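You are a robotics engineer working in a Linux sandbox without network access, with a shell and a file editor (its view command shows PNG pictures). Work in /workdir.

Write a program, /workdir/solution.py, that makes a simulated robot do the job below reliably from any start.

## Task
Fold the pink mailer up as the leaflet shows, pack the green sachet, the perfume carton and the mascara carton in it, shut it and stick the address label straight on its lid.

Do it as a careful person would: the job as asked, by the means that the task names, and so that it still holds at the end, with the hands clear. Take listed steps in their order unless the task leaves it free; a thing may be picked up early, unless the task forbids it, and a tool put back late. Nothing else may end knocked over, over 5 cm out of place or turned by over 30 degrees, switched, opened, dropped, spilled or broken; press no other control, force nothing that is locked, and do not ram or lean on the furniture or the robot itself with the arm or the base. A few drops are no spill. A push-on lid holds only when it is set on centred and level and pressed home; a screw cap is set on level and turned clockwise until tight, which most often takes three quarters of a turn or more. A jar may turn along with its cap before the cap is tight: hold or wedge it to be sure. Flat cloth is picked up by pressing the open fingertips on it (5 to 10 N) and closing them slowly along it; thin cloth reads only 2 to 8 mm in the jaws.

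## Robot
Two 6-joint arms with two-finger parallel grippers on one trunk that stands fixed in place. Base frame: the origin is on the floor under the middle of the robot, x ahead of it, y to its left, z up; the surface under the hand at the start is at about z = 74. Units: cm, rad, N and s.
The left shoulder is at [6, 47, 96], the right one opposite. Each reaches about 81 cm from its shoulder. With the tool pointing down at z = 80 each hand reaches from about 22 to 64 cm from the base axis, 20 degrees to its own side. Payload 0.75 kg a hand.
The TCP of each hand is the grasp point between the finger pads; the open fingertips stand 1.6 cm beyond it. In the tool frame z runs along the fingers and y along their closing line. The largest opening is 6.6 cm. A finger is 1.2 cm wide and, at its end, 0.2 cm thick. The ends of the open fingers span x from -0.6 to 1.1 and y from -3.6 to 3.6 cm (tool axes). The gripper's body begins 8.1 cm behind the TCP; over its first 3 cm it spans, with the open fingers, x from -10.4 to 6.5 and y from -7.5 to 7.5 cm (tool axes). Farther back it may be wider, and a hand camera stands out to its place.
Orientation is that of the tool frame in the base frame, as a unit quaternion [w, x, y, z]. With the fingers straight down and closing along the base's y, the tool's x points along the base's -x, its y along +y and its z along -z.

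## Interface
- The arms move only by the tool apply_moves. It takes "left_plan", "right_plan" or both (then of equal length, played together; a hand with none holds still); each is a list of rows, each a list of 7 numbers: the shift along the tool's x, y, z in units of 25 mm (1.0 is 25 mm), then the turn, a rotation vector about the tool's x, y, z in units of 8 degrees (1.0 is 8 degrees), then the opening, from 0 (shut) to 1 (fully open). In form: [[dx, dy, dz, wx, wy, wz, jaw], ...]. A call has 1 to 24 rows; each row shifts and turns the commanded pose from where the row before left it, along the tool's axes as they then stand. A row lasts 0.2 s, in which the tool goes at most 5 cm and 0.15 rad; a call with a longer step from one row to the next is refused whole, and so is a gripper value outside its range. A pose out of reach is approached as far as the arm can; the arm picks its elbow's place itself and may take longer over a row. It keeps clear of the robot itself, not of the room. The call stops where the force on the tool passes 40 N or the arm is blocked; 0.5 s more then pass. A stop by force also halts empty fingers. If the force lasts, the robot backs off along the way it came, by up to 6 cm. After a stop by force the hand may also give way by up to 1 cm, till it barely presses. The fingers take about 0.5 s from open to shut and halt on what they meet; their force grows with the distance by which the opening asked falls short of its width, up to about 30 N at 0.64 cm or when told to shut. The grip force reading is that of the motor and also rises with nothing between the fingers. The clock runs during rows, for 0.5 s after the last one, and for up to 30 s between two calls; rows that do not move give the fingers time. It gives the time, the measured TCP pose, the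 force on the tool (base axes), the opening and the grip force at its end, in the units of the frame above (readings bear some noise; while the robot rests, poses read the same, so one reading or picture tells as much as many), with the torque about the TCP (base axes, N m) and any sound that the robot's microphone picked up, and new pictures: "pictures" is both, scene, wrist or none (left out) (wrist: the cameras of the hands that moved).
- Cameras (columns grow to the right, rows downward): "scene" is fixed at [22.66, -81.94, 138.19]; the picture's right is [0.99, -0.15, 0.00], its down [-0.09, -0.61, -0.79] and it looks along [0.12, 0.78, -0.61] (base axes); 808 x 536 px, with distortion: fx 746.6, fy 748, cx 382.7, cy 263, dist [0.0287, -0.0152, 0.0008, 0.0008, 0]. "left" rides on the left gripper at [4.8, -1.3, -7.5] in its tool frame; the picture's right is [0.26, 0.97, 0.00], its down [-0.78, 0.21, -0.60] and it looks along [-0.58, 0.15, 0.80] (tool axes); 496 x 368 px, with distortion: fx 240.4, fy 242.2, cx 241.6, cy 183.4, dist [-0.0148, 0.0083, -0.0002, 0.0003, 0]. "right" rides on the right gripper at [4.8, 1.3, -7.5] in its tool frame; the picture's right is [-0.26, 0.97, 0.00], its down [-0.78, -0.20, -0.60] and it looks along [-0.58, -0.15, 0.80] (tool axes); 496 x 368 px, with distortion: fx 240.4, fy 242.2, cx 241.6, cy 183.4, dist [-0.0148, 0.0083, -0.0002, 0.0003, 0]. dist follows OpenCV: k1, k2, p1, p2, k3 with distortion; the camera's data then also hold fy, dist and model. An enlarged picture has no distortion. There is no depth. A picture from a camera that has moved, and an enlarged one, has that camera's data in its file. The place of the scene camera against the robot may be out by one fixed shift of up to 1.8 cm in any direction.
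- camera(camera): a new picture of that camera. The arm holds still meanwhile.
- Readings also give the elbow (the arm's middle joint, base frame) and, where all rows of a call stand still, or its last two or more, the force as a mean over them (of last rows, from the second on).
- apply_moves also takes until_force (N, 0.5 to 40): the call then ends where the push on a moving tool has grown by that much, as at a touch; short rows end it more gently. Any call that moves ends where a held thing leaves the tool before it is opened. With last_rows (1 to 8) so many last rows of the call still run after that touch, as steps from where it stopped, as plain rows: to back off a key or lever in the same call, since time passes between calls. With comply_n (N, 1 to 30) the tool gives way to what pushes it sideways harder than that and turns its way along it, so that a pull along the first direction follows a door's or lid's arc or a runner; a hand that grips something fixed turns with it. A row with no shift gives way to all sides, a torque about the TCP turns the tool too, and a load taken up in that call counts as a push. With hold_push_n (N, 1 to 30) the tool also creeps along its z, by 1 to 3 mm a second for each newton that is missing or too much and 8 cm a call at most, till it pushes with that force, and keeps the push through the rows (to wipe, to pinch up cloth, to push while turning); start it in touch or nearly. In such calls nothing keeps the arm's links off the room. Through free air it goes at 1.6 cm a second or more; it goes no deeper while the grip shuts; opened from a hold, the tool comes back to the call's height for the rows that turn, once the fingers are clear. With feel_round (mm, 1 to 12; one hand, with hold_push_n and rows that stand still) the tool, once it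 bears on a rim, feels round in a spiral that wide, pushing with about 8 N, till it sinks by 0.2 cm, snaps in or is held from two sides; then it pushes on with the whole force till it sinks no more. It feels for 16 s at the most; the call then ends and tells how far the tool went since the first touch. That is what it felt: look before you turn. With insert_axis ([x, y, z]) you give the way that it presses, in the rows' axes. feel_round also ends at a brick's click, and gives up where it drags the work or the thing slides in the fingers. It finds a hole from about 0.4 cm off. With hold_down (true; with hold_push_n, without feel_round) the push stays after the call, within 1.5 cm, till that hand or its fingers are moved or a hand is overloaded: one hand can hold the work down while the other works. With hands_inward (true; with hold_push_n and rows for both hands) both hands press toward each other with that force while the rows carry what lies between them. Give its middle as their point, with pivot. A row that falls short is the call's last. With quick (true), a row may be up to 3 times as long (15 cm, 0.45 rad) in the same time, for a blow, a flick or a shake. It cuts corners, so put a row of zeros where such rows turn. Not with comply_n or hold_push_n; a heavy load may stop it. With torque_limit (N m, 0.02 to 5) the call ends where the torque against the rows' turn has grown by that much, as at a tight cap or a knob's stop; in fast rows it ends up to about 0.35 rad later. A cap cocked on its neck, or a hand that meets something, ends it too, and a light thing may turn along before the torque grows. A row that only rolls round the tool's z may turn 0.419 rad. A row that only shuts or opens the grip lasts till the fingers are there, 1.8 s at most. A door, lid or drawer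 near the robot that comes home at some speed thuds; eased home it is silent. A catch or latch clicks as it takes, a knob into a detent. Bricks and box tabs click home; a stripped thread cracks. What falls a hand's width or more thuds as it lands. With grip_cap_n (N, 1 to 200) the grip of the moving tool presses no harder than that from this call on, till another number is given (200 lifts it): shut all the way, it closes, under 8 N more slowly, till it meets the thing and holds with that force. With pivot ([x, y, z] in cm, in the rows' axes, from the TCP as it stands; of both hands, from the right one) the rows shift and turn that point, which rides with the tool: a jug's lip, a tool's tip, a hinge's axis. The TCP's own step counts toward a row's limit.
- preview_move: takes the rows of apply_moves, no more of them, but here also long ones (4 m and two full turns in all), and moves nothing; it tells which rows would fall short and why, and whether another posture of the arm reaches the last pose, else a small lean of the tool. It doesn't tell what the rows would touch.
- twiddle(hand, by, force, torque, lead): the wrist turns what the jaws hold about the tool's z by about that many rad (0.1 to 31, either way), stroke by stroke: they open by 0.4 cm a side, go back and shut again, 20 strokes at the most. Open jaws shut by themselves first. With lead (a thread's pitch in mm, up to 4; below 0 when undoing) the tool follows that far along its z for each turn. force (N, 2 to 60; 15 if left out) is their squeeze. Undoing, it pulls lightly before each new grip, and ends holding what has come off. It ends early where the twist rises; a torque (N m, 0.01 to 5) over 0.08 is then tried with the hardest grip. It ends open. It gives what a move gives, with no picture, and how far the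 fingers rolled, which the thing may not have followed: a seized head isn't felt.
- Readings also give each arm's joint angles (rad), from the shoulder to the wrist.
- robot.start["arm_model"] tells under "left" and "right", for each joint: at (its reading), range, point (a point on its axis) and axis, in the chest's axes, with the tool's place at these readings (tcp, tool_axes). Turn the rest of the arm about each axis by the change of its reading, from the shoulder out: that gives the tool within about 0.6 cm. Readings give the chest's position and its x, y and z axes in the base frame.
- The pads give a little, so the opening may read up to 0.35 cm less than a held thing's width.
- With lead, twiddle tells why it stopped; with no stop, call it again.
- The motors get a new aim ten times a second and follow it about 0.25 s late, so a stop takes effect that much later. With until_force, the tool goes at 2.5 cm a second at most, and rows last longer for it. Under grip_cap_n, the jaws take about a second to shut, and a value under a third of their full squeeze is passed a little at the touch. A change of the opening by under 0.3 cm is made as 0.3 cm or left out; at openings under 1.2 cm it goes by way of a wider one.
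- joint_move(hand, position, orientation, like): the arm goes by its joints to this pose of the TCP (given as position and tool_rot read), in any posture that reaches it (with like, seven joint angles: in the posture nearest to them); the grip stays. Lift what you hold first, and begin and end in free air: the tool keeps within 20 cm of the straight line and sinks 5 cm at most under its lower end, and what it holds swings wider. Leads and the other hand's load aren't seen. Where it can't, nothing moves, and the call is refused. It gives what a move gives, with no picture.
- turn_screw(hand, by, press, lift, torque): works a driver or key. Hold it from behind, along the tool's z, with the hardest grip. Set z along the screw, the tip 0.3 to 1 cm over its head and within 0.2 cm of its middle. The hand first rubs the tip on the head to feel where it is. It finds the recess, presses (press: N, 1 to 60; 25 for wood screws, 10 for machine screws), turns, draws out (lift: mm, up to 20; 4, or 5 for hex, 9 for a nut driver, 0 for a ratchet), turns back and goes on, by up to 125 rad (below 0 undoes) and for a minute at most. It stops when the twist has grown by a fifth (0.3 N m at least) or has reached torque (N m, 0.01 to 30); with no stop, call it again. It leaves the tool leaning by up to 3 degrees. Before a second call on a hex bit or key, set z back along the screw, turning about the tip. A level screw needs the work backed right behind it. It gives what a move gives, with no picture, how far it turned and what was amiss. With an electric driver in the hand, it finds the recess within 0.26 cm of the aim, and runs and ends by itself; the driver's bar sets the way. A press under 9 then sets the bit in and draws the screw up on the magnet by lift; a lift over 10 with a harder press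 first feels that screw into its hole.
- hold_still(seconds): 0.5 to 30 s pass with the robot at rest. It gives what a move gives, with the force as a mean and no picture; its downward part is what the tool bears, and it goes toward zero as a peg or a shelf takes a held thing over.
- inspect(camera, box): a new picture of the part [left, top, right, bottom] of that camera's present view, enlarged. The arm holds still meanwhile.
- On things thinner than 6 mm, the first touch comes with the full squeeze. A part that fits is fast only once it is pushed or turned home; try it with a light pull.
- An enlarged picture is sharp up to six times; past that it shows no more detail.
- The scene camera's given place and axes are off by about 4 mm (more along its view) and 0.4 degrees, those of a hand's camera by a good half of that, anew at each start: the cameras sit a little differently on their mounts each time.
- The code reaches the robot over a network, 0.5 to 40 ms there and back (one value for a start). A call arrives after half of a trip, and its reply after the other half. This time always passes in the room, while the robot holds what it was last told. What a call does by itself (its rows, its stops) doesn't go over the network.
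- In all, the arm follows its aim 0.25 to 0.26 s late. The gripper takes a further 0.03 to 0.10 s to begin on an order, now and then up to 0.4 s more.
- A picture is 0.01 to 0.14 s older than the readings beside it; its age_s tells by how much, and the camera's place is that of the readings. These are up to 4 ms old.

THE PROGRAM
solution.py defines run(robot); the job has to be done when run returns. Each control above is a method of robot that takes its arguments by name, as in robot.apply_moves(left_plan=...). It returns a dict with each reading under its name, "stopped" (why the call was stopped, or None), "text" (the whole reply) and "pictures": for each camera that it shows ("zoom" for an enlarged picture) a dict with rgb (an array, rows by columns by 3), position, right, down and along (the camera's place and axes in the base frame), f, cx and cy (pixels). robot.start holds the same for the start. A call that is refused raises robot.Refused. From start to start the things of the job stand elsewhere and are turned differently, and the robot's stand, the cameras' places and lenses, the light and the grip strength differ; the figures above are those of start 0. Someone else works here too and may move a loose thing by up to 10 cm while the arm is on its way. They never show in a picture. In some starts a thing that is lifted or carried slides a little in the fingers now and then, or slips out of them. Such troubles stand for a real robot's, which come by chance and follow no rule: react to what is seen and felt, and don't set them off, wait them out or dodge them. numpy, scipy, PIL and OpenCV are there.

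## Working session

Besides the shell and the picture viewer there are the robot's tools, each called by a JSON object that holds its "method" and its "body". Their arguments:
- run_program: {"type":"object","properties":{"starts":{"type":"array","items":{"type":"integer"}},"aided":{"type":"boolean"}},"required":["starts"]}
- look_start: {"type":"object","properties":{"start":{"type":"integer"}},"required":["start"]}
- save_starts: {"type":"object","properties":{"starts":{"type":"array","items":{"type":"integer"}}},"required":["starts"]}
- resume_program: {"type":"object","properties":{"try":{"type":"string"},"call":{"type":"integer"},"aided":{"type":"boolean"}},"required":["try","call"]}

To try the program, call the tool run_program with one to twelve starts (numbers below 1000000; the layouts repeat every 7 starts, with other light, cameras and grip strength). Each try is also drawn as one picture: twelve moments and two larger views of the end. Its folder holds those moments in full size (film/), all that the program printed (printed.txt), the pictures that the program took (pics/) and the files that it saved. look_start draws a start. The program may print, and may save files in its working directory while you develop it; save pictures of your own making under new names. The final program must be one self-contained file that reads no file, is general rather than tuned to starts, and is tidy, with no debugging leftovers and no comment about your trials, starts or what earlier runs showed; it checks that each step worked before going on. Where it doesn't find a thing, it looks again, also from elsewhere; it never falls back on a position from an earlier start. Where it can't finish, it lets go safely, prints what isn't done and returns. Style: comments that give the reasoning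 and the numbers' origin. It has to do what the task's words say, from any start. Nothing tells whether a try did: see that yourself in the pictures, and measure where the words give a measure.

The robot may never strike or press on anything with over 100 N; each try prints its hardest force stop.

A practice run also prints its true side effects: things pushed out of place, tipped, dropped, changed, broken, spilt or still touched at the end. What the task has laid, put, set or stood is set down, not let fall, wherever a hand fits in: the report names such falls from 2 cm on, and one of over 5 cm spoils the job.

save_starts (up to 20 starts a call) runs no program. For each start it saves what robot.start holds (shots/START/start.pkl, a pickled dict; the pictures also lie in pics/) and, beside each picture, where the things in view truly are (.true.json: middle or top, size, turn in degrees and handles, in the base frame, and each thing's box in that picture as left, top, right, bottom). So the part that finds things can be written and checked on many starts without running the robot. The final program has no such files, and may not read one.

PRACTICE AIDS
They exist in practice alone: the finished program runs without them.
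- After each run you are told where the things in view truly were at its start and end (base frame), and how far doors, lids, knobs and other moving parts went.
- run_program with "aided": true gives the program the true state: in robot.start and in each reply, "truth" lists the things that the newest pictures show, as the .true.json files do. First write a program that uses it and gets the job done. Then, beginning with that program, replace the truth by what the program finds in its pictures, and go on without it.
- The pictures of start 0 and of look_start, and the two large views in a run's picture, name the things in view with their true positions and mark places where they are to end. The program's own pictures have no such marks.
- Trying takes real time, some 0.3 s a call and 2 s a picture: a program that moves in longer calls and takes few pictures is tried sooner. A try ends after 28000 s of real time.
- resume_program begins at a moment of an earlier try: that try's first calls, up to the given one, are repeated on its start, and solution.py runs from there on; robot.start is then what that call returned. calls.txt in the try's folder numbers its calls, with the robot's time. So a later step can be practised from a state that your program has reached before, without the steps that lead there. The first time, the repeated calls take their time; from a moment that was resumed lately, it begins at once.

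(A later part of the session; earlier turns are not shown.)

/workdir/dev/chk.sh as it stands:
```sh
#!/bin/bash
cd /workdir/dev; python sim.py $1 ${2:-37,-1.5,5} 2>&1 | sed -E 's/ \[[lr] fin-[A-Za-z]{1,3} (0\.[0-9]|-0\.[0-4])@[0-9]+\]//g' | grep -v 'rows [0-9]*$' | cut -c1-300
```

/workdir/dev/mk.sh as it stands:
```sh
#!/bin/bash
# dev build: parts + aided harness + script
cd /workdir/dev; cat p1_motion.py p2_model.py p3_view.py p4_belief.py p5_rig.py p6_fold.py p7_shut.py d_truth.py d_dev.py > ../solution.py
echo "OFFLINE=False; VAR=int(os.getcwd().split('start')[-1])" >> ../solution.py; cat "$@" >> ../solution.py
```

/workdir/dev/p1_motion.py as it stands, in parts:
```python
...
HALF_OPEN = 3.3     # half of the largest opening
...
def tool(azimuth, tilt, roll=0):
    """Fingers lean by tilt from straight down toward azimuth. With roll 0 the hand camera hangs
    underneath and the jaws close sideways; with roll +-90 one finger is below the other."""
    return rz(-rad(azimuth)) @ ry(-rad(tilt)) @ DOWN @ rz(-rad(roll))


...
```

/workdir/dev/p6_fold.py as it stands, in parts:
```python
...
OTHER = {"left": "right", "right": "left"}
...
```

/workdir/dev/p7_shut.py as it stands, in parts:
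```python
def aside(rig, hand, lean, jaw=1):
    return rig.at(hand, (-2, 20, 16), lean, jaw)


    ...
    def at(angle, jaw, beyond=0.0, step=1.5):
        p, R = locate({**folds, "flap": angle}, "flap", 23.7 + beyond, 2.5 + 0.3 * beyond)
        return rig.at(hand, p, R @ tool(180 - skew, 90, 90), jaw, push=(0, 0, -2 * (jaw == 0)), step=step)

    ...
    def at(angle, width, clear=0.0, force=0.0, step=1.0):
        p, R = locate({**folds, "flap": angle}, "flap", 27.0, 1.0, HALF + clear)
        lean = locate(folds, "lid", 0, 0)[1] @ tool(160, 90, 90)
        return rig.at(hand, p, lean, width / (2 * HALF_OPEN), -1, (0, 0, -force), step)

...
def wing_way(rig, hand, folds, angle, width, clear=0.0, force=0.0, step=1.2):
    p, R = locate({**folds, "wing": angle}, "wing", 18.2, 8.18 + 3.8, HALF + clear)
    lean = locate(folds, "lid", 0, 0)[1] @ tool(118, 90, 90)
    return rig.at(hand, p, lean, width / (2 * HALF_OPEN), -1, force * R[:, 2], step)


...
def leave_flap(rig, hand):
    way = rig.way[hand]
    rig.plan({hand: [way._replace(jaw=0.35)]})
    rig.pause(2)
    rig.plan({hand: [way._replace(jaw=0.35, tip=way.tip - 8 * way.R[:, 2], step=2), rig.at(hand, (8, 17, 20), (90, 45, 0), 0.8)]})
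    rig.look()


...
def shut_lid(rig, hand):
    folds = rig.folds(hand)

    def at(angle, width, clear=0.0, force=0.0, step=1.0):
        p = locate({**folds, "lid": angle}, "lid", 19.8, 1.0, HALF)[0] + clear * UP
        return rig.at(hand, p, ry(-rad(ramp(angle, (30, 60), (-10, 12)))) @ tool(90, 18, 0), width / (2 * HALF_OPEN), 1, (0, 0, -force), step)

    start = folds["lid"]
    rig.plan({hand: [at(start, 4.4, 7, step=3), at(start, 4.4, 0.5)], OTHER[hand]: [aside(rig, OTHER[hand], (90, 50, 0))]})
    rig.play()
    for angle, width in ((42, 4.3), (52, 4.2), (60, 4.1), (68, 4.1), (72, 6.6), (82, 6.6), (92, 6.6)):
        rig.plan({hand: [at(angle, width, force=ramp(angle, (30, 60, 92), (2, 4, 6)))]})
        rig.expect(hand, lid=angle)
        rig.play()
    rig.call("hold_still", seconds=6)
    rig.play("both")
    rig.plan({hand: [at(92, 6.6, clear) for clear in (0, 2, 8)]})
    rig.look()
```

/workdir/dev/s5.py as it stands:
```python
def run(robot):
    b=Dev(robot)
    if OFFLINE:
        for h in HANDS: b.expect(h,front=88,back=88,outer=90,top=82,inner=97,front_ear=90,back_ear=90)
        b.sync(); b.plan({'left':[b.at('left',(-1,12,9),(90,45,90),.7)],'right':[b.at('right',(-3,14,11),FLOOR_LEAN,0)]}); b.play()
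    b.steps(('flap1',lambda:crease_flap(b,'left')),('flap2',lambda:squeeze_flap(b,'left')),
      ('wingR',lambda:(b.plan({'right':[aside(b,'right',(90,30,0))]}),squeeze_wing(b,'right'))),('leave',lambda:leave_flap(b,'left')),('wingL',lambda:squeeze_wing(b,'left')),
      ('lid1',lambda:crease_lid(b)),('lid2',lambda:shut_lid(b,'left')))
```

```bash
cd /workdir/dev; cat sim.py clr.py d_truth.py s1.py v0.py mont.py
```

```text
"""offline check: python dev/sim.py script.py [layout] ; prints reach, singularity and clearances of every play()"""
import sys,json,glob
for f in ('p1_motion','p2_model','p3_view','p4_belief','p5_rig','p6_fold','p7_shut','d_truth','d_dev'): exec(compile(open(f'/workdir/dev/{f}.py').read(),f,'exec'))
def boxes(jaw):
    B={'rail':((-3.6,-7.5,-10.3),(2.5,7.5,-7.5)),'cube':((2.5,-2.4,-9.2),(6.2,2.4,-6.8)),'brkt':((-11.5,-2.5,-14),(-6.5,2.5,-9.5)),'arm':((-6.5,-1.5,-15),(-3,1.5,-12)),'motor':((-3.3,-3.3,-22),(3.3,3.3,-10))}
    for s in(1,-1):
        for z0,z1,hx,y in((-1.5,-.3,1.15,1.25),(-2.8,-1.5,1.5,1.75),(-4,-2.8,1.9,2.15),(-7.5,-4,2.5,2.5)):
            a,b=sorted((s*(3.3*jaw+.2),s*(3.3*jaw+y))); B[f'fin{s}{z0}']=((.2-hx,a,z0),(.2+hx,b,z1))
    return B
def cloud(lo,hi,d=1.0): return np.array(list(product(*[np.linspace(a,b,max(2,int((b-a)/d)+1)) for a,b in zip(lo,hi)])))
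def sdf(P,lo,hi):
    q=np.abs(P-(vec(*lo)+hi)/2)-(vec(*hi)-lo)/2; return (norm(np.maximum(q,0),axis=1)+np.minimum(q.max(1),0)).min()
GRID=[]
for o,(n,off) in zip(OUTLINE,SIDES):
    g=cloud(o.min(0),o.max(0),.6); g=g[(g@n.T>=off-.02).all(1)]; GRID.append(np.r_[np.unique(g,axis=0),o])
OBS={'stand':cloud((10,-50,80),(17.5,50,83.3),2),'block':cloud((26,-40,76.4),(54,-26.5,76.4),2),'cartons':cloud((29,-39,78.1),(44,-28,78.1),1.5),'sachet':cloud((45,-37,76),(51,-29,82.4),1.5),'feeder':cloud((31,32,74),(54,46,81.5),2),'leaflet':cloud((66,-20,74),(66,20,74),2)}
class Fake:
    class Refused(Exception): pass
    def __init__(s): s.start=pickle.load(open('/workdir/shots/2/start.pkl','rb'))
class Sim(Dev):
    def __init__(s,robot):
        super().__init__(robot); s.track={h:[] for h in HANDS}; s.t=0; s.true[:3]=[float(a) for a in (sys.argv[2].split(',') if len(sys.argv)>2 else (36,2,0))]; s.true[2]=rad(s.true[2]); s.sync()
    def start(s):
        s.plan({h:[s.at(h,(4,12,14),(90,60,170),1,frame=(s.frame()[0],np.eye(3)))] for h in HANDS}); s.play()
    def mark(s,n): print('==',n,'t %.0f'%s.t)
    def add_row(s,h,tip,R,jaw,push):
        super().add_row(h,tip,R,jaw,push); s.track[h]+=[(tip,R,jaw,s.q[h],s.rows[h][-1][:2])]*(len(s.rows[h])-len(s.track[h]))
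    def pause(s,n):
        super().pause(n)
        for h in HANDS: w=s.way[h]; s.track[h]+=[(w.tip,w.R,w.jaw,s.q[h],s.rows[h][-1][:2] if s.rows[h] else 0)]*(len(s.rows[h])-len(s.track[h]))
    def call(s,*a,**k): return {'stopped':None,'text':''}
    def play(s,*a,**k):
        s.pause(0)
        n=len(s.rows['left']); s.t+=n*.2+.5*np.ceil(n/24); R,t=placed(s.true); before=getattr(s,'shape',s.true.copy()); s.shape=s.true.copy()
        out={}
        def note(key,d,i):
            if d<out.get(key,(9,))[0]: out[key]=(d,i)
        for i in sorted(set(list(range(0,n,2))+[n-1])) if n else []:
            for h in HANDS:
                tip,A,jaw,q,C=s.track[h][i]; p=tip-A@TIP; Bx=boxes(jaw); loc=lambda P:(P-p)@A
                note(h[0]+' q5',abs(q[4])*3,i); note(h[0]+' reach',60-norm(p-HAND*A[:,2]-SHOULDER[h])-1,i); note(h[0]+' q46',(3.03-max(abs(q[3]),abs(q[5])))*6,i)
                if i: note(h[0]+' qdot',3-10*abs(q-s.track[h][i-1][3]).max()+1,i)
                o=HANDS[h=='left']; t2,A2,j2,_,C2=s.track[o][i]; other=np.concatenate([cloud(*b,2) for b in boxes(j2).values()])@A2.T+t2-A2@TIP
                oc=((other-t2+A2@TIP)@A2@C2[1].T+C2[0]-C[0])@C[1]
                for nm,(lo,hi) in Bx.items():
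                    nm=nm[:3] if nm[:3]=='fin' else nm
                    note(f'{h[0]} {nm}-table',(cloud(lo,hi,99)@A.T+p)[:,2].min()-74+(.6 if nm=='fin' else 0),i)
                    if h=='left': note(f'l {nm}-other',sdf(loc(other),lo,hi),i); note(f'l {nm}-cmd',sdf(oc,lo,hi)-.5,i)
                    for on,P in OBS.items(): note(f'{h[0]} {nm}-{on}',sdf(loc(P),lo,hi),i)
                    if i==n-1 or s.whole:
                        for j in range(17):
                            if abs(R[j,2,2])<.999 or t[j,2]>75: note(f'{h[0]} {nm}-{SHORT[NAMES[j]]}',sdf(loc(GRID[j]@R[j].T+t[j]),lo,hi)-.15,i)
        fr=sys._getframe(1); fr=fr.f_back if fr.f_code.co_name=='look' else fr
        if any(d<0.8 for d,i in out.values()): print(f'{fr.f_code.co_name}:{fr.f_lineno} rows {n}',' '.join(f'[{k} {d:.1f}@{i}]' for k,(d,i) in out.items() if d<0.8))
        if n: s.command={h:s.rows[h][-1][:2] for h in HANDS}
        s.rows={h:[] for h in HANDS}; s.track={h:[] for h in HANDS}
    whole=True
    def touch(s,*a): pass
    def expect_pose(s,p): s.true[:3]=p
    def expect(s,hand,**k):
        for n,a in k.items(): s.true[5+panel_index(hand,n.replace('_',' '))]=rad(a)
Dev=Sim; OFFLINE=True; VAR=int(os.environ.get("V",2))
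exec(compile(open(sys.argv[1]).read(),'script','exec')); run(Fake())
"""clearance of one left-hand pose in the box frame (box at BENCH)"""
import sys
src=open('/workdir/dev/sim.py').read().split('class Fake')[0]; exec(src)
np.set_printoptions(precision=1, suppress=True, linewidth=170)
def state(**f):
    st=np.zeros(22); st[:3]=BENCH
    for n,a in f.items():
        n=n.replace('_',' ')
        for nm in ([n] if n in INDEX else ['left '+n,'right '+n]): st[5+INDEX[nm]]=rad(a)
    return st
def cloud_of(st):
    R,t=placed(st); return {SHORT[NAMES[j]]:GRID[j]@R[j].T+t[j] for j in range(17)}
def clear(C,place,lean,jaw,finger=0,skip=()):
    A=tool(*lean) if isinstance(lean,tuple) else lean
    tip=vec(BENCH[0]+place[0],BENCH[1]+place[1],74+place[2])-A[:,1]*finger*3.3*jaw; p=tip-A@TIP; out={}
    for nm,(lo,hi) in boxes(jaw).items():
        nm=nm[:3] if nm[:3]=='fin' else nm
        d=(cloud(lo,hi,99)@A.T+p)[:,2].min()-74+(.6 if nm=='fin' else 0); out[nm+'-table']=min(d,out.get(nm+'-table',9))
        for k,P in C.items():
            if nm+'-'+k in skip: continue
            out[nm+'-'+k]=min(sdf((P-p)@A,lo,hi)-.15,out.get(nm+'-'+k,9))
    q=joints('left',p,A)
    if q is None: out['reach']=-9
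    else: out['q5']=abs(q[4])*3; out['q46']=(3.03-max(abs(q[3]),abs(q[5])))*6; out['reach']=59-norm(p-HAND*A[:,2]-SHOULDER['left'])
    return sorted((round(float(d),1),k) for k,d in out.items())

import pickle,glob,os,time
np.set_printoptions(precision=2, suppress=True, linewidth=170)
TN={'front wall':'front','back wall':'back','lid':'lid','tuck flap':'flap'}
for h in HANDS: TN.update({h+' outer wall':h+' outer',h+' wall top':h+' top',h+' inner wall':h+' inner',h+' front ear':h+' front ear',h+' back ear':h+' back ear',h+' lid wing':h+' wing'})
def truth_state(T,st=None):
    st=np.zeros(22) if st is None else st.copy()
    D={t['name']:t for t in T}
    for n,t in D.items():
        if n[12:] in TN: st[5+INDEX[TN[n[12:]]]]=rad(t['now'])
        elif 'now' in t: print('unknown',n)
    if 'pink mailer' in D:
        m=D['pink mailer']; st[:4]=*m['centre'][:2],rad(m['yaw']+90),0
        A=[np.zeros(2)];B=[m['centre'][:2]]
        R,t=placed(np.r_[0,0,0,0,0,0,st[6:]])
        for n,x in D.items():
            if n[12:] in TN:
                i=INDEX[TN[n[12:]]]
                if 'ear' in n or 'wing' in n: continue
                A.append((R[i]@HINGE[i]+t[i])[:2]);B.append(x['pivot'][:2])
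        if len(A)>4 and m['tilt']<1:
            A=np.array(A)@[1,1j];B=np.array(B)@[1,1j]
            y=np.angle(((B-B.mean())*np.conj(A-A.mean())).sum()); c=B.mean()-np.exp(1j*y)*A.mean(); st[:3]=c.real,c.imag,y
    return st
def run(robot):
    b=Dev(robot)
    b.steps(('cal',b.start),('square',lambda:square(b)),('front1',lambda:crease_front(b)),
      ('wing',lambda:crease_wing(b)),('back',lambda:raise_back(b)),('front',lambda:raise_front(b)),
      ('earsL',lambda:fold_ears(b,'left')),('earsR',lambda:fold_ears(b,'right')),
      ('straight',lambda:straighten(b,'right')),('pryR',lambda:crease_side(b,'right')),('liftR',lambda:lift_side(b,'right')),('raiseR',lambda:raise_side(b,'right')),('sideR',lambda:roll_side(b,'right')),('lockR',lambda:lock_side(b,'right')),
      ('pryL',lambda:crease_side(b,'left')),('liftL',lambda:lift_side(b,'left')),('raiseL',lambda:raise_side(b,'left')),('sideL',lambda:roll_side(b,'left')),('lockL',lambda:lock_side(b,'left')))
import sys,glob,json,pickle,time
exec(open('/workdir/dev/p1_motion.py').read()); exec(open('/workdir/dev/p2_model.py').read())
np.set_printoptions(precision=2, suppress=True, linewidth=170)
def loadpic(f):
    d=json.load(open(f.replace('.png','.json'))); d={k:np.array(v) if isinstance(v,list) else v for k,v in d.items()}
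    d['rgb']=cv2.imread(f)[:,:,::-1].copy(); return d
exec(open('/workdir/dev/p3_view.py').read()); exec(open('/workdir/dev/p4_belief.py').read())
TN={'front wall':'front','back wall':'back','lid':'lid','tuck flap':'flap'}
for h in HANDS: TN.update({h+' outer wall':h+' outer',h+' wall top':h+' top',h+' inner wall':h+' inner',h+' front ear':h+' front ear',h+' back ear':h+' back ear',h+' lid wing':h+' wing'})
def truth_state(T,st=None):
    st=np.zeros(22) if st is None else st.copy()
    D={t['name']:t for t in T}
    for n,t in D.items():
        if n[12:] in TN: st[5+INDEX[TN[n[12:]]]]=rad(t['now'])
        elif 'now' in t: print('unknown',n)
    if 'pink mailer' in D:
        m=D['pink mailer']; st[:4]=*m['centre'][:2],rad(m['yaw']+90),0
        A=[np.zeros(2)];B=[m['centre'][:2]]
        R,t=placed(np.r_[0,0,0,0,0,0,st[6:]])
        for n,x in D.items():
            if n[12:] in TN:
                i=INDEX[TN[n[12:]]]
                if 'ear' in n or 'wing' in n: continue
                A.append((R[i]@HINGE[i]+t[i])[:2]);B.append(x['pivot'][:2])
        if len(A)>4 and m['tilt']<1:
            A=np.array(A)@[1,1j];B=np.array(B)@[1,1j]
            y=np.angle(((B-B.mean())*np.conj(A-A.mean())).sum()); c=B.mean()-np.exp(1j*y)*A.mean(); st[:3]=c.real,c.imag,y
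    return st
def draw(view,state,z=2,off=True):
    im=cv2.resize(view.rgb[:,:,::-1],None,fx=z,fy=z,interpolation=cv2.INTER_CUBIC)
    R,t=placed(state); k,P,px,n,g=rims_seen(view,state,R,t)
    if len(k)==0: return im
    o,occ=find_edges(view,px,n,np.full(len(k),3.0))
    for p,oo,c in zip(px,o,occ):
        cv2.circle(im,tuple(np.round(((p+.5)*z-.5)*8).astype(int)),10,(255,128,0) if c else (0,0,255) if np.isnan(oo) else (0,255,0),-1,cv2.LINE_AA,3)
    return im
def pnp(view,state,pos=1.5,ang=0.07):
    """free camera; returns residual info"""
    e0,A0=view.eye.copy(),view.axes.copy(); R,t=placed(state)
    # coarse: rotate camera to maximise silhouette agreement
    best=None
    k,P,px,n,g=rims_seen(view,state,R,t); out=np.einsum('nij,nj->ni',R[RIM_PANEL[k]],RIM_OUT[k])
    m=cv2.GaussianBlur((view.pink*2.-1).astype(np.float32)*(view.robot==0),(0,0),3)
    for a in np.arange(-7,7.1,1):
      for b in np.arange(-7,7.1,1):
        for c in np.arange(-6,6.1,3):
            view.axes=A0@rotv(rad([a,b,c])); p,_=view.project(P); ok=view.inside(p)
            s=((view.sample((p-4*n)[None],m)-view.sample((p+4*n)[None],m))[0]*ok).sum()
            if best is None or s>best[0]: best=(s,view.axes)
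    view.axes=best[1]
    W=np.diag([1/pos**2]*3+[1/ang**2]*3)
    for reach in (12,10,8,6,4,3,2.5,2.5,2.5):
        k,P,px,n,g=rims_seen(view,state,R,t)
        o,occ=find_edges(view,px,n,np.full(len(k),float(reach))); ok=~np.isnan(o)
        J=-np.c_[g,np.cross(P-view.eye,g)][ok]; r=o[ok]; d=np.zeros(6)
        x=np.r_[view.eye-e0,logr(view.axes@A0.T)]
        for it in range(4):
            w=1/(1+((r-J@d)/(reach/4))**2)
            H=J.T@(J*w[:,None])+W; d=np.linalg.solve(H,J.T@(w*r)-W@x)
        view.eye=view.eye+d[:3]; view.axes=rotv(d[3:])@view.axes
    return dict(k=k[ok],r=r-J@d,g=g[ok],n=ok.sum(),N=(~occ).sum(),cov=np.linalg.inv(H),e0=e0,A0=A0)

def views_of(r,names=('scene','left','right')):
    return [View(p,*((c,read_joints(r,c)) if c in HANDS else ())) for c,p in r['pictures'].items() if c in names]
import sys,cv2,numpy as np,glob
# usage: mont.py cols width files...
cols=int(sys.argv[1]); W=int(sys.argv[2]); ims=[]
for f in sys.argv[3:]:
    i=cv2.imread(f); h=int(i.shape[0]*W/i.shape[1]); i=cv2.resize(i,(W,h),interpolation=cv2.INTER_AREA)
    cv2.putText(i,f.split('/')[-1][:-4],(3,12),0,0.4,(0,255,255),1); ims.append(i)
rows=[]
for k in range(0,len(ims),cols):
    r=ims[k:k+cols]; H=max(i.shape[0] for i in r)
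    r=[np.pad(i,((0,H-i.shape[0]),(0,0),(0,0))) for i in r]; r+= [np.zeros((H,W,3),np.uint8)]*(cols-len(r)); rows.append(np.hstack(r))
cv2.imwrite('/workdir/dev/m.png',np.vstack(rows))
```

```bash
cd /workdir/dev; cat p3_view.py p4_belief.py; ./chk.sh s5.py 40,1.4,3
```

```text
PINK = 0.17         # log(R B / G^2) is about 0.33 on the card and 0 or less on table, block and goods


class View:
    """One picture with its camera, and the colour maps that the fitting reads."""

    def __init__(self, picture, hand=None, q=None):
        self.hand, self.q, self.spread = hand, q, SHOT_SPREAD * (1 if hand else 0.2)
        self.rgb = picture["rgb"]
        self.eye = np.array(picture["position"], float)
        self.axes = Rotation.from_matrix(np.array([picture[k] for k in ("right", "down", "along")]).T).as_matrix()
        self.given = self.eye, self.axes
        self.focal = vec(picture["f"], picture.get("fy", picture["f"]))
        self.centre = vec(picture["cx"], picture["cy"])
        self.dist = np.array(picture.get("dist", np.zeros(5)), float)
        smooth = cv2.GaussianBlur(self.rgb.astype(np.float32), (0, 0), 0.7)
        log = np.log(smooth + 8)
        self.colour = np.dstack([log[..., 0] - 2 * log[..., 1] + log[..., 2], log.mean(2)])
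        self.pink = cv2.GaussianBlur(self.colour[..., 0], (0, 0), 0.8) > PINK
        # The robot is black. Opening keeps the card's own dark cut edges, which are thin, out of its mask.
        dark = (smooth.max(2) < 62) | ((smooth.max(2) < 85) & ~self.pink)
        self.robot = cv2.morphologyEx(dark.astype(np.uint8), cv2.MORPH_OPEN, np.ones((7, 7), np.uint8))
        self.pink &= self.robot == 0
        self.evidence = ((2.0 * self.pink - 1) * (self.robot == 0)).astype(np.float32)
        self.maps = np.dstack([self.colour, self.pink, self.robot]).astype(np.float32)

    def project(self, points):
        """Pixels and depths of base-frame points."""
        c = (points - self.eye) @ self.axes
        x = c[..., :2] / np.maximum(c[..., 2:], 0.2)
        r2 = np.minimum((x * x).sum(-1, keepdims=True), 2.0)
        k1, k2, p1, p2 = self.dist[:4]
        x = x * (1 + k1 * r2 + k2 * r2 * r2 + 2 * np.clip(x, -2, 2) @ vec(p2, p1)[:, None]) + vec(p2, p1) * r2
        return x * self.focal + self.centre, c[..., 2]

    def rays(self, pixels):
        K = np.array([[self.focal[0], 0, self.centre[0]], [0, self.focal[1], self.centre[1]], [0, 0, 1]])
        x = cv2.undistortPoints(np.asarray(pixels, float).reshape(-1, 1, 2), K, self.dist).reshape(-1, 2)
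        return np.c_[x, np.ones(len(x))] @ self.axes.T

    def on_level(self, pixels, z):
        d = self.rays(pixels)
        return self.eye + d * ((z - self.eye[2]) / d[:, 2])[:, None]

    def sample(self, pixels, maps=None):
        p = pixels.astype(np.float32)
        return cv2.remap(self.maps if maps is None else maps, p[..., 0], p[..., 1], cv2.INTER_LINEAR, borderMode=cv2.BORDER_REPLICATE)

    def inside(self, pixels, margin=3):
        h, w = self.rgb.shape[:2]
        return (pixels > margin).all(-1) & (pixels < vec(w - 1 - margin, h - 1 - margin)).all(-1)


def rims_seen(view, state, R, t, panels=None):
    """The rim points of the faces turned to the camera: number, place, pixel, picture normal, and how
    many pixels a centimetre's shift along each base axis moves them along that normal."""
    bent = np.abs(np.r_[9, state[6:]]) > 0.45       # a crease that is nearly flat shows no edge
    keep = bent[RIM_CREASE]
    k = np.nonzero(keep if panels is None else keep & panels[RIM_PANEL])[0]
    i = RIM_PANEL[k]
    normal = R[i, :, 2]
    P = np.einsum("nij,nj->ni", R[i], RIM_POINT[k]) + t[i]
    facing = ((view.eye - P) * normal).sum(1)
    P += normal * (np.sign(facing) * HALF)[:, None]
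    pixel, depth = view.project(P)
    ok = (depth > 2) & view.inside(pixel) & (np.abs(facing) > 0.1 * norm(view.eye - P, axis=1))
    ok[ok] = ~hidden(R, t, view.eye, P[ok], i[ok])
    k, i, normal, P, pixel, depth = (x[ok] for x in (k, i, normal, P, pixel, depth))
    out = np.einsum("nij,nj->ni", R[i], RIM_OUT[k])
    plane = np.cross(np.cross(normal, out), P - view.eye)
    plane *= np.sign((plane * out).sum(1))[:, None]
    n = (plane @ view.axes)[:, :2]
    size = norm(n, axis=1)[:, None]
    return k, P, pixel, n / size, plane / size * (view.focal[0] / depth)[:, None]


def find_edges(view, pixel, n, reach):
    """For each rim point the offset along n of the likeliest edge with pink on its inner side (nan: none)."""
    span = int(min(reach.max(), 40)) + 6
    steps = np.arange(-span, span + 1.0)
    line = pixel[:, None] + steps[:, None] * n[:, None]
    across = n[:, None, ::-1] * vec(1, -1)
    seen = sum(view.sample(line + a * across) for a in (-1.5, 0, 1.5)) / 3
    change = seen[:, 2:, :2] - seen[:, :-2, :2]
    strength = np.hypot(np.minimum(change[..., 0], 0) * 1.3, change[..., 1])
    a, b, c = strength[:, 1:-3], strength[:, 2:-2], strength[:, 3:-1]
    steps = steps[3:-3]
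    good = (b > a) & (b >= c) & (b > 0.045) & (seen[:, :-6, 2] > 0.6) & (seen[:, 6:, 3] < 0.3)
    good &= (np.abs(steps) < reach[:, None]) & view.inside(line[:, 3:-3])
    merit = np.where(good, np.minimum(b, 0.15) * np.exp(-1.5 * (steps / reach[:, None]) ** 2), 0)
    rows, best = np.arange(len(pixel)), merit.argmax(1)
    a, b, c = a[rows, best], b[rows, best], c[rows, best]
    offset = steps[best] + 0.5 * (a - c) / np.minimum(a - 2 * b + c, -1e-6)
    return np.where(merit[rows, best] > 0, offset, np.nan), seen[:, span, 3] > 0.3


# What is estimated: the mailer's state, the scene camera's offset, and for each arm six joint
# offsets, its mount on the stand and its camera's mount on the gripper.
BOX, SCENE = slice(0, 22), slice(22, 28)
ARM = {"left": slice(28, 46), "right": slice(46, 64)}
SIZE = 64
ARM_SPREAD = np.r_[rad([1.0, 0.4, 0.4, 3, 3, 3]), 0.7, 0.4, 0.3, rad([0.35, 0.35, 0.1]), [0.2] * 3, rad([0.15] * 3)]
SCENE_SPREAD = np.r_[[1.2] * 3, rad([0.4] * 3)]
SHOT_SPREAD = np.r_[[0.06] * 3, rad([0.12] * 3)]    # noise of the readings that place one picture
# Outline of the left hand's open fingertips as its camera sees them (the right hand's is its mirror image).
FINGER_OUTLINE = np.array([[[1.38, 4.27, -0.97], [0.83, 3.22, 1.65], [-0.19, 3.22, 1.65], [-0.78, 3.24, -0.97]],
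                           [[-1.06, -3.58, -0.97], [-0.2, -3.35, 1.65], [0.86, -3.36, 1.65], [1.38, -4.47, -0.97]]])


def true_chain(hand, q, x):
    """chain() with the arm's estimated errors."""
    e = x[ARM[hand]]
    p, R, points, axes = chain(hand, q + e[:6])
    B, S = rotv(e[9:12]), SHOULDER[hand]
    return S + e[6:9] + B @ (p - S), B @ R, S + e[6:9] + (points - S) @ B.T, axes @ B.T


def aim(view, x, jitter=np.zeros(6)):
    """Put the view's camera where the estimate x has it; gives how its shift and turn depend on x."""
    J = np.zeros((6, SIZE))
    if view.hand is None:
        eye, axes = view.given[0] + x[SCENE][:3], rotv(x[SCENE][3:]) @ view.given[1]
        J[:, SCENE] = np.eye(6)
    else:
        p0, R0 = chain(view.hand, view.q)[:2]
        p, R, points, spin = true_chain(view.hand, view.q, x)
        mount = x[ARM[view.hand]][12:]
        eye = p + R @ ((view.given[0] - p0) @ R0 + mount[:3])
        axes = R @ rotv(mount[3:]) @ R0.T @ view.given[1]
        I, O = np.eye(3), np.zeros((3, 3))
        J[:, ARM[view.hand]] = np.block([[np.cross(spin, eye - points).T, I, np.cross(I, eye - points[0]).T, R, O],
                                         [spin.T, O, I, O, R]])
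    view.eye, view.axes = eye + jitter[:3], rotv(jitter[3:]) @ axes
    return J


def solve_robustly(J, r, sigma, tolerance, info, pull):
    """A least-squares step that heeds the prior (info, pull) and discounts residuals beyond the tolerance."""
    step = np.zeros(len(pull))
    for _ in range(4):
        w = 1 / (sigma ** 2 * (1 + ((r - J @ step) / tolerance) ** 2) ** 2)
        H = J.T @ (J * w[:, None]) + info
        step = np.linalg.solve(H, J.T @ (w * r) + info @ pull)
    return step, H


class Belief:
    """Mean and covariance of all that is estimated, updated from the card's edges in the pictures."""

    def __init__(self):
        self.x = np.zeros(SIZE)
        flat = np.r_[10, 10, 1, 0.01, 1e-4, 1e-4, [1e-3] * 16]
        self.cov = np.diag(np.r_[flat, SCENE_SPREAD, ARM_SPREAD, ARM_SPREAD] ** 2)

    def measure(self, row, surprise, sigma):
        """Kalman update from one number whose dependence on the estimate is row."""
        gain = self.cov @ row / (row @ self.cov @ row + sigma ** 2)
        self.x, self.cov = self.x + gain * surprise, self.cov - np.outer(gain, row @ self.cov)

    def sight_fingers(self, view):
        """The open fingertips show how the camera sits on the gripper."""
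        a, b = FINGER_OUTLINE[:, :-1].reshape(-1, 1, 3), FINGER_OUTLINE[:, 1:].reshape(-1, 1, 3)
        mirror = vec(1, SIDE[view.hand], 1)
        points = (a + (b - a) * np.linspace(0.2, 0.8, 6)[:, None]).reshape(-1, 3) * mirror
        along = np.repeat((b - a)[:, 0], 6, 0) * mirror
        grey = cv2.GaussianBlur(view.rgb.astype(np.float32).mean(2), (0, 0), 1.0)
        info, x = np.linalg.inv(self.cov), self.x.copy()
        mount = slice(ARM[view.hand].stop - 6, ARM[view.hand].stop)
        for reach in (16, 10, 5, 3):
            aim(view, x)
            p, R = true_chain(view.hand, view.q, x)[:2]
            P = p + points @ R.T
            pixel, depth = view.project(P)
            plane = np.cross(P - view.eye, along @ R.T) * SIDE[view.hand]
            n = (plane @ view.axes)[:, :2]
            size = norm(n, axis=1)[:, None]
            g = plane / size * (view.focal[0] / depth)[:, None]
            steps = np.arange(-reach, reach + 0.1, 0.25)
            seen = view.sample(pixel[:, None] + steps[:, None] * (n / size)[:, None], grey)
            rise = seen[:, 8:] - seen[:, :-8]
            ok = rise.max(1) > 12
            J = np.zeros((ok.sum(), SIZE))
            J[:, mount] = -np.c_[g @ R, np.cross(P - view.eye, g) @ R][ok]
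            step, H = solve_robustly(J, steps[4:-4][rise.argmax(1)][ok], 2.0, reach, info, self.x - x)
            x += step
        self.x, self.cov = x, np.linalg.inv(H)

    def fit(self, views, guess=None, jitters=None, reaches=(0.8, 0.6, 0.4, 0.3, 0.2, 0.2)):
        """Gauss-Newton on the rims from the guess on; reaches (cm) is how far each round looks for an edge."""
        total = SIZE + 6 * len(views)
        info = np.diag(np.r_[np.zeros(SIZE), np.concatenate([v.spread for v in views]) ** -2.0])
        info[:SIZE, :SIZE] = np.linalg.inv(self.cov)
        prior = np.r_[self.x, np.zeros(total - SIZE)]
        x = prior.copy()
        if guess is not None:
            x[:SIZE] = guess
        if jitters is not None:
            x[SIZE:] = np.ravel(jitters)
        for reach in reaches:
            R, t = placed(x[BOX])
            spin, pivot = np.einsum("nij,nj->ni", R, AXIS)[1:], (np.einsum("nij,nj->ni", R, HINGE) + t)[1:]
            rows = []
            for number, view in enumerate(views):
                own = slice(SIZE + 6 * number, SIZE + 6 * number + 6)
                camera = aim(view, x[:SIZE], x[own])
                k, P, pixel, n, g = rims_seen(view, x[BOX], R, t)
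                if len(k) == 0:
                    continue
                scale = view.focal[0] / norm(P - view.eye, axis=1)
                span = np.clip(reach * scale, 2.5, 30)
                offset = find_edges(view, pixel, n, span)[0]
                ok = ~np.isnan(offset)
                k, P, g, scale, span, offset = (a[ok] for a in (k, P, g, scale, span, offset))
                J = np.zeros((len(k), total))
                J[:, own] = -np.c_[g, np.cross(P - view.eye, g)]
                J[:, :SIZE] = J[:, own] @ camera
                turn = np.cross(P - t[0], g)
                J[:, :6] = np.c_[g[:, :2], turn[:, 2], g[:, 2], turn[:, :2]]
                J[:, 6:22] = (np.cross(P, g) @ spin.T - g @ np.cross(spin, pivot).T) * CARRIES[1:, RIM_PANEL[k]].T
                # Neighbouring points share their errors, so each counts as several times less sure than it is.
                rows.append((J, offset, np.hypot(1.2, 0.08 * scale) * np.where(RIM_CREASE[k] > 0, 2, 1), 0.6 * span))
            if not rows:
                return self.x, self.cov
            step, H = solve_robustly(*(np.concatenate(column) for column in zip(*rows)), info, prior - x)
            x += step
        return x[:SIZE], np.linalg.inv(H)[:SIZE, :SIZE]

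    def swivel(self, view, x, limit=9):
        """The turn of a camera that best lays the model's outline on the pink region."""
        aim(view, x)
        P, _, n = rims_seen(view, x[BOX], *placed(x[BOX]))[1:4]
        evidence = cv2.GaussianBlur(view.evidence, (0, 0), 3)
        start, best = view.axes, (0, np.zeros(3))
        if len(P) > 10:
            for turn in rad(list(product(np.arange(-limit, limit + 1), np.arange(-limit, limit + 1), (-6, -3, 0, 3, 6)))):
                view.axes = start @ rotv(turn)
                pixel = view.project(P)[0]
                inner, outer = view.sample(np.array([pixel - 4 * n, pixel + 4 * n]), evidence)
                best = max(best, ((inner - outer)[view.inside(pixel)].sum(), start @ turn), key=lambda b: b[0])
        return np.r_[0, 0, 0, best[1]]

    def locate_flat(self, views):
        """Place and yaw of the flat blank: its shape is slid over the pink seen on the table's plane."""
        cell = 0.5
        xs, ys = np.arange(-10, 90, cell), np.arange(-55, 55, cell)
        grid = np.dstack([*np.meshgrid(xs, ys), np.full((len(ys), len(xs)), TABLE + 2 * HALF)])
        evidence = 0
        for view in views:
            aim(view, self.x)
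            pixel, depth = view.project(grid)
            evidence = evidence + view.sample(pixel, view.evidence) * (view.inside(pixel) & (depth > 2))
        best = (-np.inf,)
        for yaw in rad(np.arange(-180, 180, 3)):
            shape = np.zeros((129, 129), np.float32)
            for outline in OUTLINE:
                cv2.fillPoly(shape, [np.round(((outline @ rz(yaw).T)[:, :2] / cell + 64) * 16).astype(np.int32)], 1, shift=4)
            _, score, _, (i, j) = cv2.minMaxLoc(cv2.filter2D(evidence.astype(np.float32), -1, shape, borderType=cv2.BORDER_CONSTANT))
            best = max(best, (score, xs[i], ys[j], yaw))
        return best[0] * cell ** 2, vec(*best[1:])
crease_flap:18 rows 4 [l fin-Flap 0.0@2]
crease_flap:22 rows 5 [l fin-Flap -0.8@2]
crease_flap:22 rows 8 [l fin-Flap -0.6@4]
crease_flap:22 rows 6 [l rail-F 0.8@5] [l rail-Lt 0.7@5] [l rail-Li 0.7@5] [l fin-Flap -0.7@2]
crease_flap:28 rows 13 [l fin-Flap -0.8@4]
== flap1 t 21
squeeze_flap:41 rows 16 [l reach 0.1@12]
squeeze_flap:45 rows 1 [l fin-Flap 0.6@0]
squeeze_flap:49 rows 3 [l fin-Flap -0.1@2]
== flap2 t 31
squeeze_wing:64 rows 20 [l fin-Flap -0.1@0]
squeeze_wing:68 rows 4 [l fin-Flap -0.1@0]
squeeze_wing:68 rows 4 [l fin-Flap -0.1@0]
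squeeze_wing:68 rows 4 [l fin-Flap -0.1@0]
squeeze_wing:68 rows 2 [l fin-Flap -0.1@0]
squeeze_wing:72 rows 3 [l fin-Flap -0.1@0] [r fin-Flap -0.1@0]
== wingR t 42
leave_flap:80 rows 11 [r fin-Flap -0.1@0]
== leave t 44
squeeze_wing:64 rows 6 [r fin-Flap -0.1@0]
squeeze_wing:68 rows 4 [r fin-Flap -0.1@0]
squeeze_wing:68 rows 4 [r fin-Flap -0.1@0]
squeeze_wing:68 rows 4 [r fin-Flap -0.1@0]
squeeze_wing:68 rows 2 [r fin-Flap -0.1@0]
squeeze_wing:72 rows 3 [l fin-Flap -0.1@0] [r fin-Flap -0.1@0]
== wingL t 52
crease_lid:88 rows 4 [l fin-Lid -0.6@2] [l fin-Flap -0.7@2] [l fin-Lw -0.7@2] [r fin-Lid -0.6@2] [r fin-Flap -0.7@2] [r fin-Rw -0.7@2]
crease_lid:88 rows 45 [l q46 0.5@0] [l fin-Lid -0.8@28] [l fin-Flap -0.7@26] [l fin-Lw -0.7@34] [r q46 0.8@2] [r fin-Lid -0.8@34] [r fin-Flap -0.7@28] [r fin-Rw -0.7@36]
crease_lid:93 rows 4 [l q46 0.0@3] [l fin-Lid -0.8@2] [l fin-Flap -0.7@2] [l fin-Lw -0.7@2] [r q46 0.0@2] [r fin-Lid -0.5@2] [r fin-Flap -0.3@2] [r fin-Rw -0.5@2]
crease_lid:98 rows 1 [l q46 0.0@0] [l fin-Flap 0.2@0] [r q46 0.0@0] [r fin-Flap 0.6@0]
crease_lid:98 rows 2 [l q46 0.0@1] [r q46 0.0@1]
crease_lid:98 rows 2 [l q46 0.0@0] [r q46 0.0@1]
crease_lid:100 rows 3 [l q46 0.1@0] [r q46 0.0@2]
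== lid1 t 68
shut_lid:112 rows 51 [l q46 0.8@0] [r q46 0.7@0]
== lid2 t 88
```

```bash
cd /workdir/dev; python - <<'E'
s=open('p7_shut.py').read()
s=s.replace("""@ tool(118, 90, 90)
    return rig.at(hand, p, lean, width / (2 * HALF_OPEN), -1, force * R[:, 2], step)""","""@ tool(118, 90, 270)
    return rig.at(hand, p, lean, width / (2 * HALF_OPEN), 1, force * R[:, 2], step)""")
s=s.replace("@ tool(90, 18, 0), width / (2 * HALF_OPEN), 1,","@ tool(90, 18, 180), width / (2 * HALF_OPEN), -1,")
s=s.replace("rig.at(hand, (8, 17, 20), (90, 45, 0), 0.8)","rig.at(hand, (8, 17, 22), (90, 45, 0), 0.8), rig.at(hand, (6, 20, 18), (90, 55, 180), 0.8)")
s=s.replace("aside(rig, OTHER[hand], (90, 50, 0))","aside(rig, OTHER[hand], (90, 50, 180))")
open('p7_shut.py','w').write(s)
s=open('s5.py').read()
s=s.replace("aside(b,'right',(90,30,0))","aside(b,'right',(90,50,180))")
open('s5.py','w').write(s)
E
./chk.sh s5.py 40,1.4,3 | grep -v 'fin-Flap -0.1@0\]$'
```

```text
crease_flap:18 rows 4 [l fin-Flap 0.0@2]
crease_flap:22 rows 5 [l fin-Flap -0.8@2]
crease_flap:22 rows 8 [l fin-Flap -0.6@4]
crease_flap:22 rows 6 [l rail-F 0.8@5] [l rail-Lt 0.7@5] [l rail-Li 0.7@5] [l fin-Flap -0.7@2]
crease_flap:28 rows 13 [l fin-Flap -0.8@4]
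== flap1 t 21
squeeze_flap:41 rows 16 [l reach 0.1@12]
squeeze_flap:45 rows 1 [l fin-Flap 0.6@0]
squeeze_flap:49 rows 3 [l fin-Flap -0.1@2]
== flap2 t 31
squeeze_wing:64 rows 42 [l fin-Flap -0.1@0] [r brkt-sachet 0.4@40]
squeeze_wing:68 rows 4 [l fin-Flap -0.1@0] [r brkt-sachet 0.7@0]
== wingR t 46
== leave t 54
== wingL t 62
crease_lid:88 rows 4 [l fin-Lid -0.6@2] [l fin-Flap -0.7@2] [l fin-Lw -0.7@2] [r fin-Lid -0.6@2] [r fin-Flap -0.7@2] [r fin-Rw -0.7@2]
crease_lid:88 rows 6 [l fin-Lid -0.6@4] [l fin-Flap -0.7@4] [l fin-Lw -0.6@4] [r fin-Lid -0.6@4] [r fin-Flap -0.7@4] [r fin-Rw -0.6@4]
crease_lid:93 rows 4 [l fin-Lid -0.8@2] [l fin-Flap -0.7@2] [l fin-Lw -0.7@2] [r fin-Lid -0.8@2] [r fin-Flap -0.7@2] [r fin-Rw -0.7@2]
crease_lid:98 rows 1 [l fin-Flap 0.3@0] [r fin-Flap 0.3@0]
crease_lid:100 rows 3 [l brkt-feeder -0.4@2] [r brkt-sachet -0.8@2]
== lid1 t 70
shut_lid:112 rows 23 [l brkt-feeder -0.5@0] [r brkt-sachet -0.6@0]
== lid2 t 84
```

```bash
cd /workdir/dev; sed -i 's/tool(118, 90, 270)/tool(130, 90, 270)/' p7_shut.py; ./chk.sh s5.py 40,1.4,3 | grep -v 'fin-Flap -0.1@0\]$' | tail -n +9
```

```text
squeeze_flap:49 rows 3 [l fin-Flap -0.1@2]
== flap2 t 31
squeeze_wing:68 rows 4 [l fin-Flap -0.1@0] [r fin-Rw -0.5@3]
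squeeze_wing:72 rows 3 [l fin-Flap -0.1@0] [r fin-Flap -0.2@0]
== wingR t 46
leave_flap:80 rows 35 [r fin-Flap -0.2@0]
== leave t 54
squeeze_wing:64 rows 5 [r fin-Flap -0.2@0]
squeeze_wing:68 rows 4 [l fin-Lw -0.5@3] [r fin-Flap -0.2@0]
squeeze_wing:68 rows 4 [r fin-Flap -0.2@0]
squeeze_wing:68 rows 4 [r fin-Flap -0.2@0]
squeeze_wing:68 rows 2 [r fin-Flap -0.2@0]
squeeze_wing:72 rows 3 [l fin-Flap -0.2@0] [r fin-Flap -0.2@0]
== wingL t 62
crease_lid:88 rows 5 [l fin-Lid -0.8@2] [l fin-Flap -0.7@2] [l fin-Lw -0.6@2] [r fin-Lid -0.7@2] [r fin-Flap -0.8@2] [r fin-Rw -0.6@2]
crease_lid:88 rows 7 [l q46 0.1@6] [l fin-Lid -0.5@4] [l fin-Flap -0.3@4] [l fin-Lw -0.5@4] [r fin-Lid -0.5@4] [r fin-Flap -0.3@4] [r fin-Rw -0.5@4]
crease_lid:93 rows 5 [l fin-Lid -0.6@2] [l fin-Flap -0.6@2] [l fin-Lw -0.6@2] [r fin-Lid -0.6@2] [r fin-Flap -0.6@2] [r fin-Rw -0.6@2]
crease_lid:98 rows 1 [l fin-Flap -0.4@0] [r fin-Flap -0.4@0]
crease_lid:98 rows 2 [l fin-Flap 0.1@0] [r fin-Flap 0.1@0]
== lid1 t 70
== lid2 t 84
```

```bash
cd /workdir/dev; sed -i 's/tool(130, 90, 270)/tool(125, 90, 270)/' p7_shut.py; ./chk.sh s5.py 40,1.4,3 | grep -v 'fin-Flap -0.[12]@0\]$' | tail -n +9; ./mk.sh s5.py
```

```text
squeeze_flap:49 rows 3 [l fin-Flap -0.1@2]
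== flap2 t 31
== wingR t 46
== leave t 54
== wingL t 62
crease_lid:88 rows 4 [l fin-Lid -0.7@2] [l fin-Flap -0.7@2] [l fin-Lw -0.6@2] [r fin-Lid -0.7@2] [r fin-Flap -0.7@2] [r fin-Rw -0.6@2]
crease_lid:88 rows 7 [l fin-Lid -0.5@4] [l fin-Flap -0.3@4] [l fin-Lw -0.5@4] [r fin-Lid -0.7@4] [r fin-Flap -0.7@4] [r fin-Rw -0.7@4]
crease_lid:93 rows 5 [l fin-Lid -0.5@2] [l fin-Flap -0.6@2] [l fin-Lw -0.5@2] [r fin-Lid -0.5@2] [r fin-Flap -0.6@2] [r fin-Rw -0.5@2]
crease_lid:98 rows 2 [l fin-Flap 0.5@0] [r fin-Flap 0.5@0]
crease_lid:100 rows 3 [l brkt-feeder 0.4@2] [r brkt-sachet 0.8@2]
== lid1 t 70
shut_lid:112 rows 23 [l brkt-feeder 0.6@0] [r brkt-sachet 0.6@0]
== lid2 t 84
```

{"method": "resume_program", "body": {"try": "054_start1", "call": 170, "aided": true}}

```text
start 1: the program ran to its end; ended at 457 s after 34 calls; force stops 1, the hardest at 40 N; side effects: swap box lid is still touched; swap box left dust is still touched; picture: runs/055_start1/film.png
truly, at the start (base frame, cm): pink mailer middle [35.0, -4.4, 74.1], turned -60.0 degrees; green sachet middle [48.2, -32.6, 78.4], turned -91.0 degrees; pink mailer inside top [35.4, -4.2, 74.3], turned -60.0 degrees; perfume carton middle [40.7, -32.4, 77.2], turned -89.0 degrees; mascara carton middle [33.2, -32.3, 77.2], turned -83.0 degrees; address label middle [39.2, 38.8, 81.5], turned -110.0 degrees; sample block middle [40.2, -32.4, 75.2], turned -91.0 degrees; pink mailer left outer wall middle [28.8, 6.4, 74.1], turned to -0.0 degrees (shut 90.0, open 0.0); pink mailer right inner wall middle [44.7, -21.3, 74.1], turned to 0.0 degrees (shut 90.0, open 0.0); pink mailer left back ear middle [36.9, 9.9, 74.1], turned to 0.0 degrees (shut 90.0, open 0.0); pink mailer right wall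 top middle [43.0, -18.3, 74.1], turned to 0.0 degrees (shut 90.0, open 0.0); pink mailer back wall middle [42.7, 0.0, 74.1], turned to -0.0 degrees (shut 90.0, open 0.0); pink mailer right front ear middle [33.2, -18.7, 74.1], turned to -0.0 degrees (shut 90.0, open 0.0); pink mailer left wall top middle [27.1, 9.5, 74.1], turned to 0.0 degrees (shut 90.0, open 0.0); pink mailer right outer wall middle [41.3, -15.3, 74.1], turned to -0.0 degrees (shut 90.0, open 0.0); pink mailer left front ear middle [21.8, 1.3, 74.1], turned to -0.0 degrees (shut 90.0, open 0.0)
truly, at the end (base frame, cm): pink mailer middle [36.5, 4.1, 74.3], turned -97.0 degrees; green sachet middle [48.2, -32.6, 78.4], turned -91.0 degrees; perfume carton middle [40.7, -32.4, 77.2], turned -89.0 degrees; mascara carton middle [33.2, -32.3, 77.2], turned -83.0 degrees; pink mailer lid middle [40.0, 3.9, 85.7], turned to 20.5 degrees (shut 90.0, open 0.0); pink mailer right lid wing middle [37.1, -5.3, 85.2], turned to 57.0 degrees (shut 90.0, open 0.0); pink mailer left lid wing middle [41.0, 14.4, 85.4], turned to 7.6 degrees (shut 90.0, open 0.0); pink mailer back wall middle [42.1, 3.5, 77.5], turned to 91.2 degrees (shut 90.0, open 0.0); pink mailer right wall top middle [35.5, -4.7, 80.8], turned to 95.0 degrees (shut 90.0, open 0.0); pink mailer right outer wall middle [35.4, -5.1, 77.7], turned to 89.6 degrees (shut 90.0, open 0.0); pink mailer tuck flap middle [35.7, 4.5, 89.2], turned to 103.9 degrees (shut 90.0, open 0.0); pink mailer left wall top middle [37.6, 13.2, 80.5], turned to 82.3 degrees (shut 90.0, open 0.0); pink mailer left inner wall middle [37.6, 12.8, 77.5], turned to 96.9 degrees (shut 90.0, open 0.0); pink mailer left outer wall middle [37.6, 13.5, 77.3], turned to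 89.6 degrees (shut 90.0, open 0.0); pink mailer front wall middle [30.9, 4.9, 77.4], turned to 89.5 degrees (shut 90.0, open 0.0); label feeder middle [43.0, 37.5, 77.7], turned -110.0 degrees
truly, parts that move: pink mailer left outer wall turns from 90 (shut) to 0 (open) degrees: -0 at the start, -0 to 90.4 on the way, 89.6 at the end; pink mailer right inner wall turns from 90 (shut) to 0 (open) degrees: 0 at the start, 0 to 97.2 on the way, 85.4 at the end; pink mailer left back ear turns from 90 (shut) to 0 (open) degrees: 0 at the start, 0 to 90.7 on the way, 89.5 at the end; pink mailer right wall top turns from 90 (shut) to 0 (open) degrees: 0 at the start, 0 to 95 on the way, 95 at the end; pink mailer back wall turns from 90 (shut) to 0 (open) degrees: -0 at the start, -0 to 91.2 on the way, 91.2 at the end; pink mailer right front ear turns from 90 (shut) to 0 (open) degrees: -0 at the start, -0 to 90.8 on the way, 89.5 at the end; pink mailer left wall top turns from 90 (shut) to 0 (open) degrees: 0 at the start, -4.1 to 89.6 on the way, 82.3 at the end; pink mailer right outer wall turns from 90 (shut) to 0 (open) degrees: -0 at the start, -0 to 90.5 on the way, 89.6 at the end
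pose is now the measured one']
184 417.7 l 4.0 0.5 14.2 F -1 2 2 w1.9/3; Flap=134 | 47.3 1.2 2.9
185 418.4 l 4.2 0.5 14.3 F -4 2 8 w1.8/2; r -8.6 15.1 11.2 F 5 -4 -1 w0.0/19; Flap=136 | 47.4 1.2 2.7
186 419.8 l 4.8 0.5 14.5 F -3 3 6 w0.7/24; F=89 B?91 Lid=25 Flap=172 Lo=90 Lt=82 Li=98 Lfe?90 Lbe?90 Lw=8 Ro?90 Rt=82 Ri?97 Rfe=90 Rbe?90 | 47.3 1.2 3.2
== mark flap2 call 186 t 419.8
187 425.1 r -5.5 18.0 14.3 F -4 2 0 w4.4/0; Lid=24 | 47.3 1.2 3.4
188 429.6 r 7.0 11.8 14.0 F -7 2 1 w5.5/0;  | 47.3 1.2 3.5
189 431.0 r 3.9 11.9 12.3 F 12 -3 -3 w5.4/0; Rt=86 Ri=93 Rw=29 | 47.1 1.2 3.0
190 432.3 r 3.4 11.5 12.1 F 7 4 2 w5.4/0; Rt=91 Ri=88 Rfe=91 Rw=38 | 47.1 1.2 2.7
191 433.6 r 1.4 6.7 11.4 F -7 5 1 w5.0/0; Lid=22 Rt=94 Ri=85 Rfe=90 Rw=113 | 46.9 1.4 2.3
192 434.5 r 3.1 6.3 11.3 F -10 12 1 w3.4/2; Lid=20 Rw=116 | 47.8 2.1 6.4
193 435.8 r 4.4 7.0 11.5 F -6 12 5 w0.0/17; F?90 B=91 Lid=21 Flap=172 Lo?90 Lt=82 Li=98 Lfe?90 Lbe?90 Lw?8 Ro=90 Rt=94 Ri=86 Rfe=90 Rbe?90 Rw=61 | 48.2 2.8 2.7
== mark wingR call 193 t 435.8
194 441.4 l 6.9 18.5 19.7 F 6 -2 0 w5.3/0; Lid=11 Flap=104 Rw=59 | 45.2 6.0 -2.7
195 444.5 l 5.8 19.8 18.1 F 8 -2 -2 w5.3/0; F=90 B=91 Lid=11 Flap=104 Lo?90 Lt=82 Li?98 Lfe?90 Lbe?90 Lw=9 Ro=90 Rt=94 Ri=86 Rfe=90 Rbe?90 Rw=59 | 45.2 6.0 -2.7
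== mark leave call 195 t 444.5
196 446.0 l 8.7 12.1 13.7 F -8 2 1 w5.5/0;  | 45.2 6.0 -2.7
197 447.1 l 5.1 11.1 12.7 F 8 -1 -3 w5.5/0; Lid=12 Lw=14 | 44.4 5.4 2.2
198 448.5 l 3.3 9.2 12.6 F 8 -1 -3 w5.5/0;  | 43.4 4.7 8.9
199 450.3 l 3.2 6.4 13.0 F -6 3 1 w5.0/0;  | 43.0 4.2 11.6
200 451.2 l 4.3 4.9 13.1 F -7 3 1 w3.3/0;  | 43.0 4.2 11.7
201 452.5 l 4.1 4.3 12.9 F -7 2 2 w0.0/18; F?90 B=91 Lid=12 Flap=104 Lo=90 Lt?82 Li=98 Lfe?90 Lbe=90 Lw=13 Ro=90 Rt=94 Ri=86 Rfe?90 Rbe?90 Rw=59 | 43.0 4.2 11.7
== mark wingL call 201 t 452.5
202 454.5 l 3.3 4.6 12.8 F 6 -3 2 w0.0/19; r 2.3 4.7 10.9 F 9 -3 -3 w0.0/17; Lid=22 Lw=16 | 39.8 5.3 9.3
  !! ['stopped in row 6 (left hand): the force on the tool passed its limit at 40 N (the readings are from after the stop); the commanded pose is now the measured one']
203 456.3 l 3.6 3.8 16.4 F -2 -0 2 w0.0/0; r -0.1 4.7 8.6 F -2 1 -2 w0.0/17; Lid=20 Lw=8 Rt=95 Rw=57 | 36.5 4.1 -7.0 z74.3 t1
BLOCKED stopped in row 6 (left hand): the force on the tool passed its limit at 40 N (the readings are from after the stop); the commanded pose is now the measured one
204 457.0 F=90 B=91 Lid=20 Flap=104 Lo=90 Lt=82 Li=97 Lfe?90 Lbe?90 Lw=8 Ro=90 Rt=95 Ri?85 Rfe?90 Rbe?90 Rw=57 | 36.5 4.1 -7.0 z74.3 t1
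```

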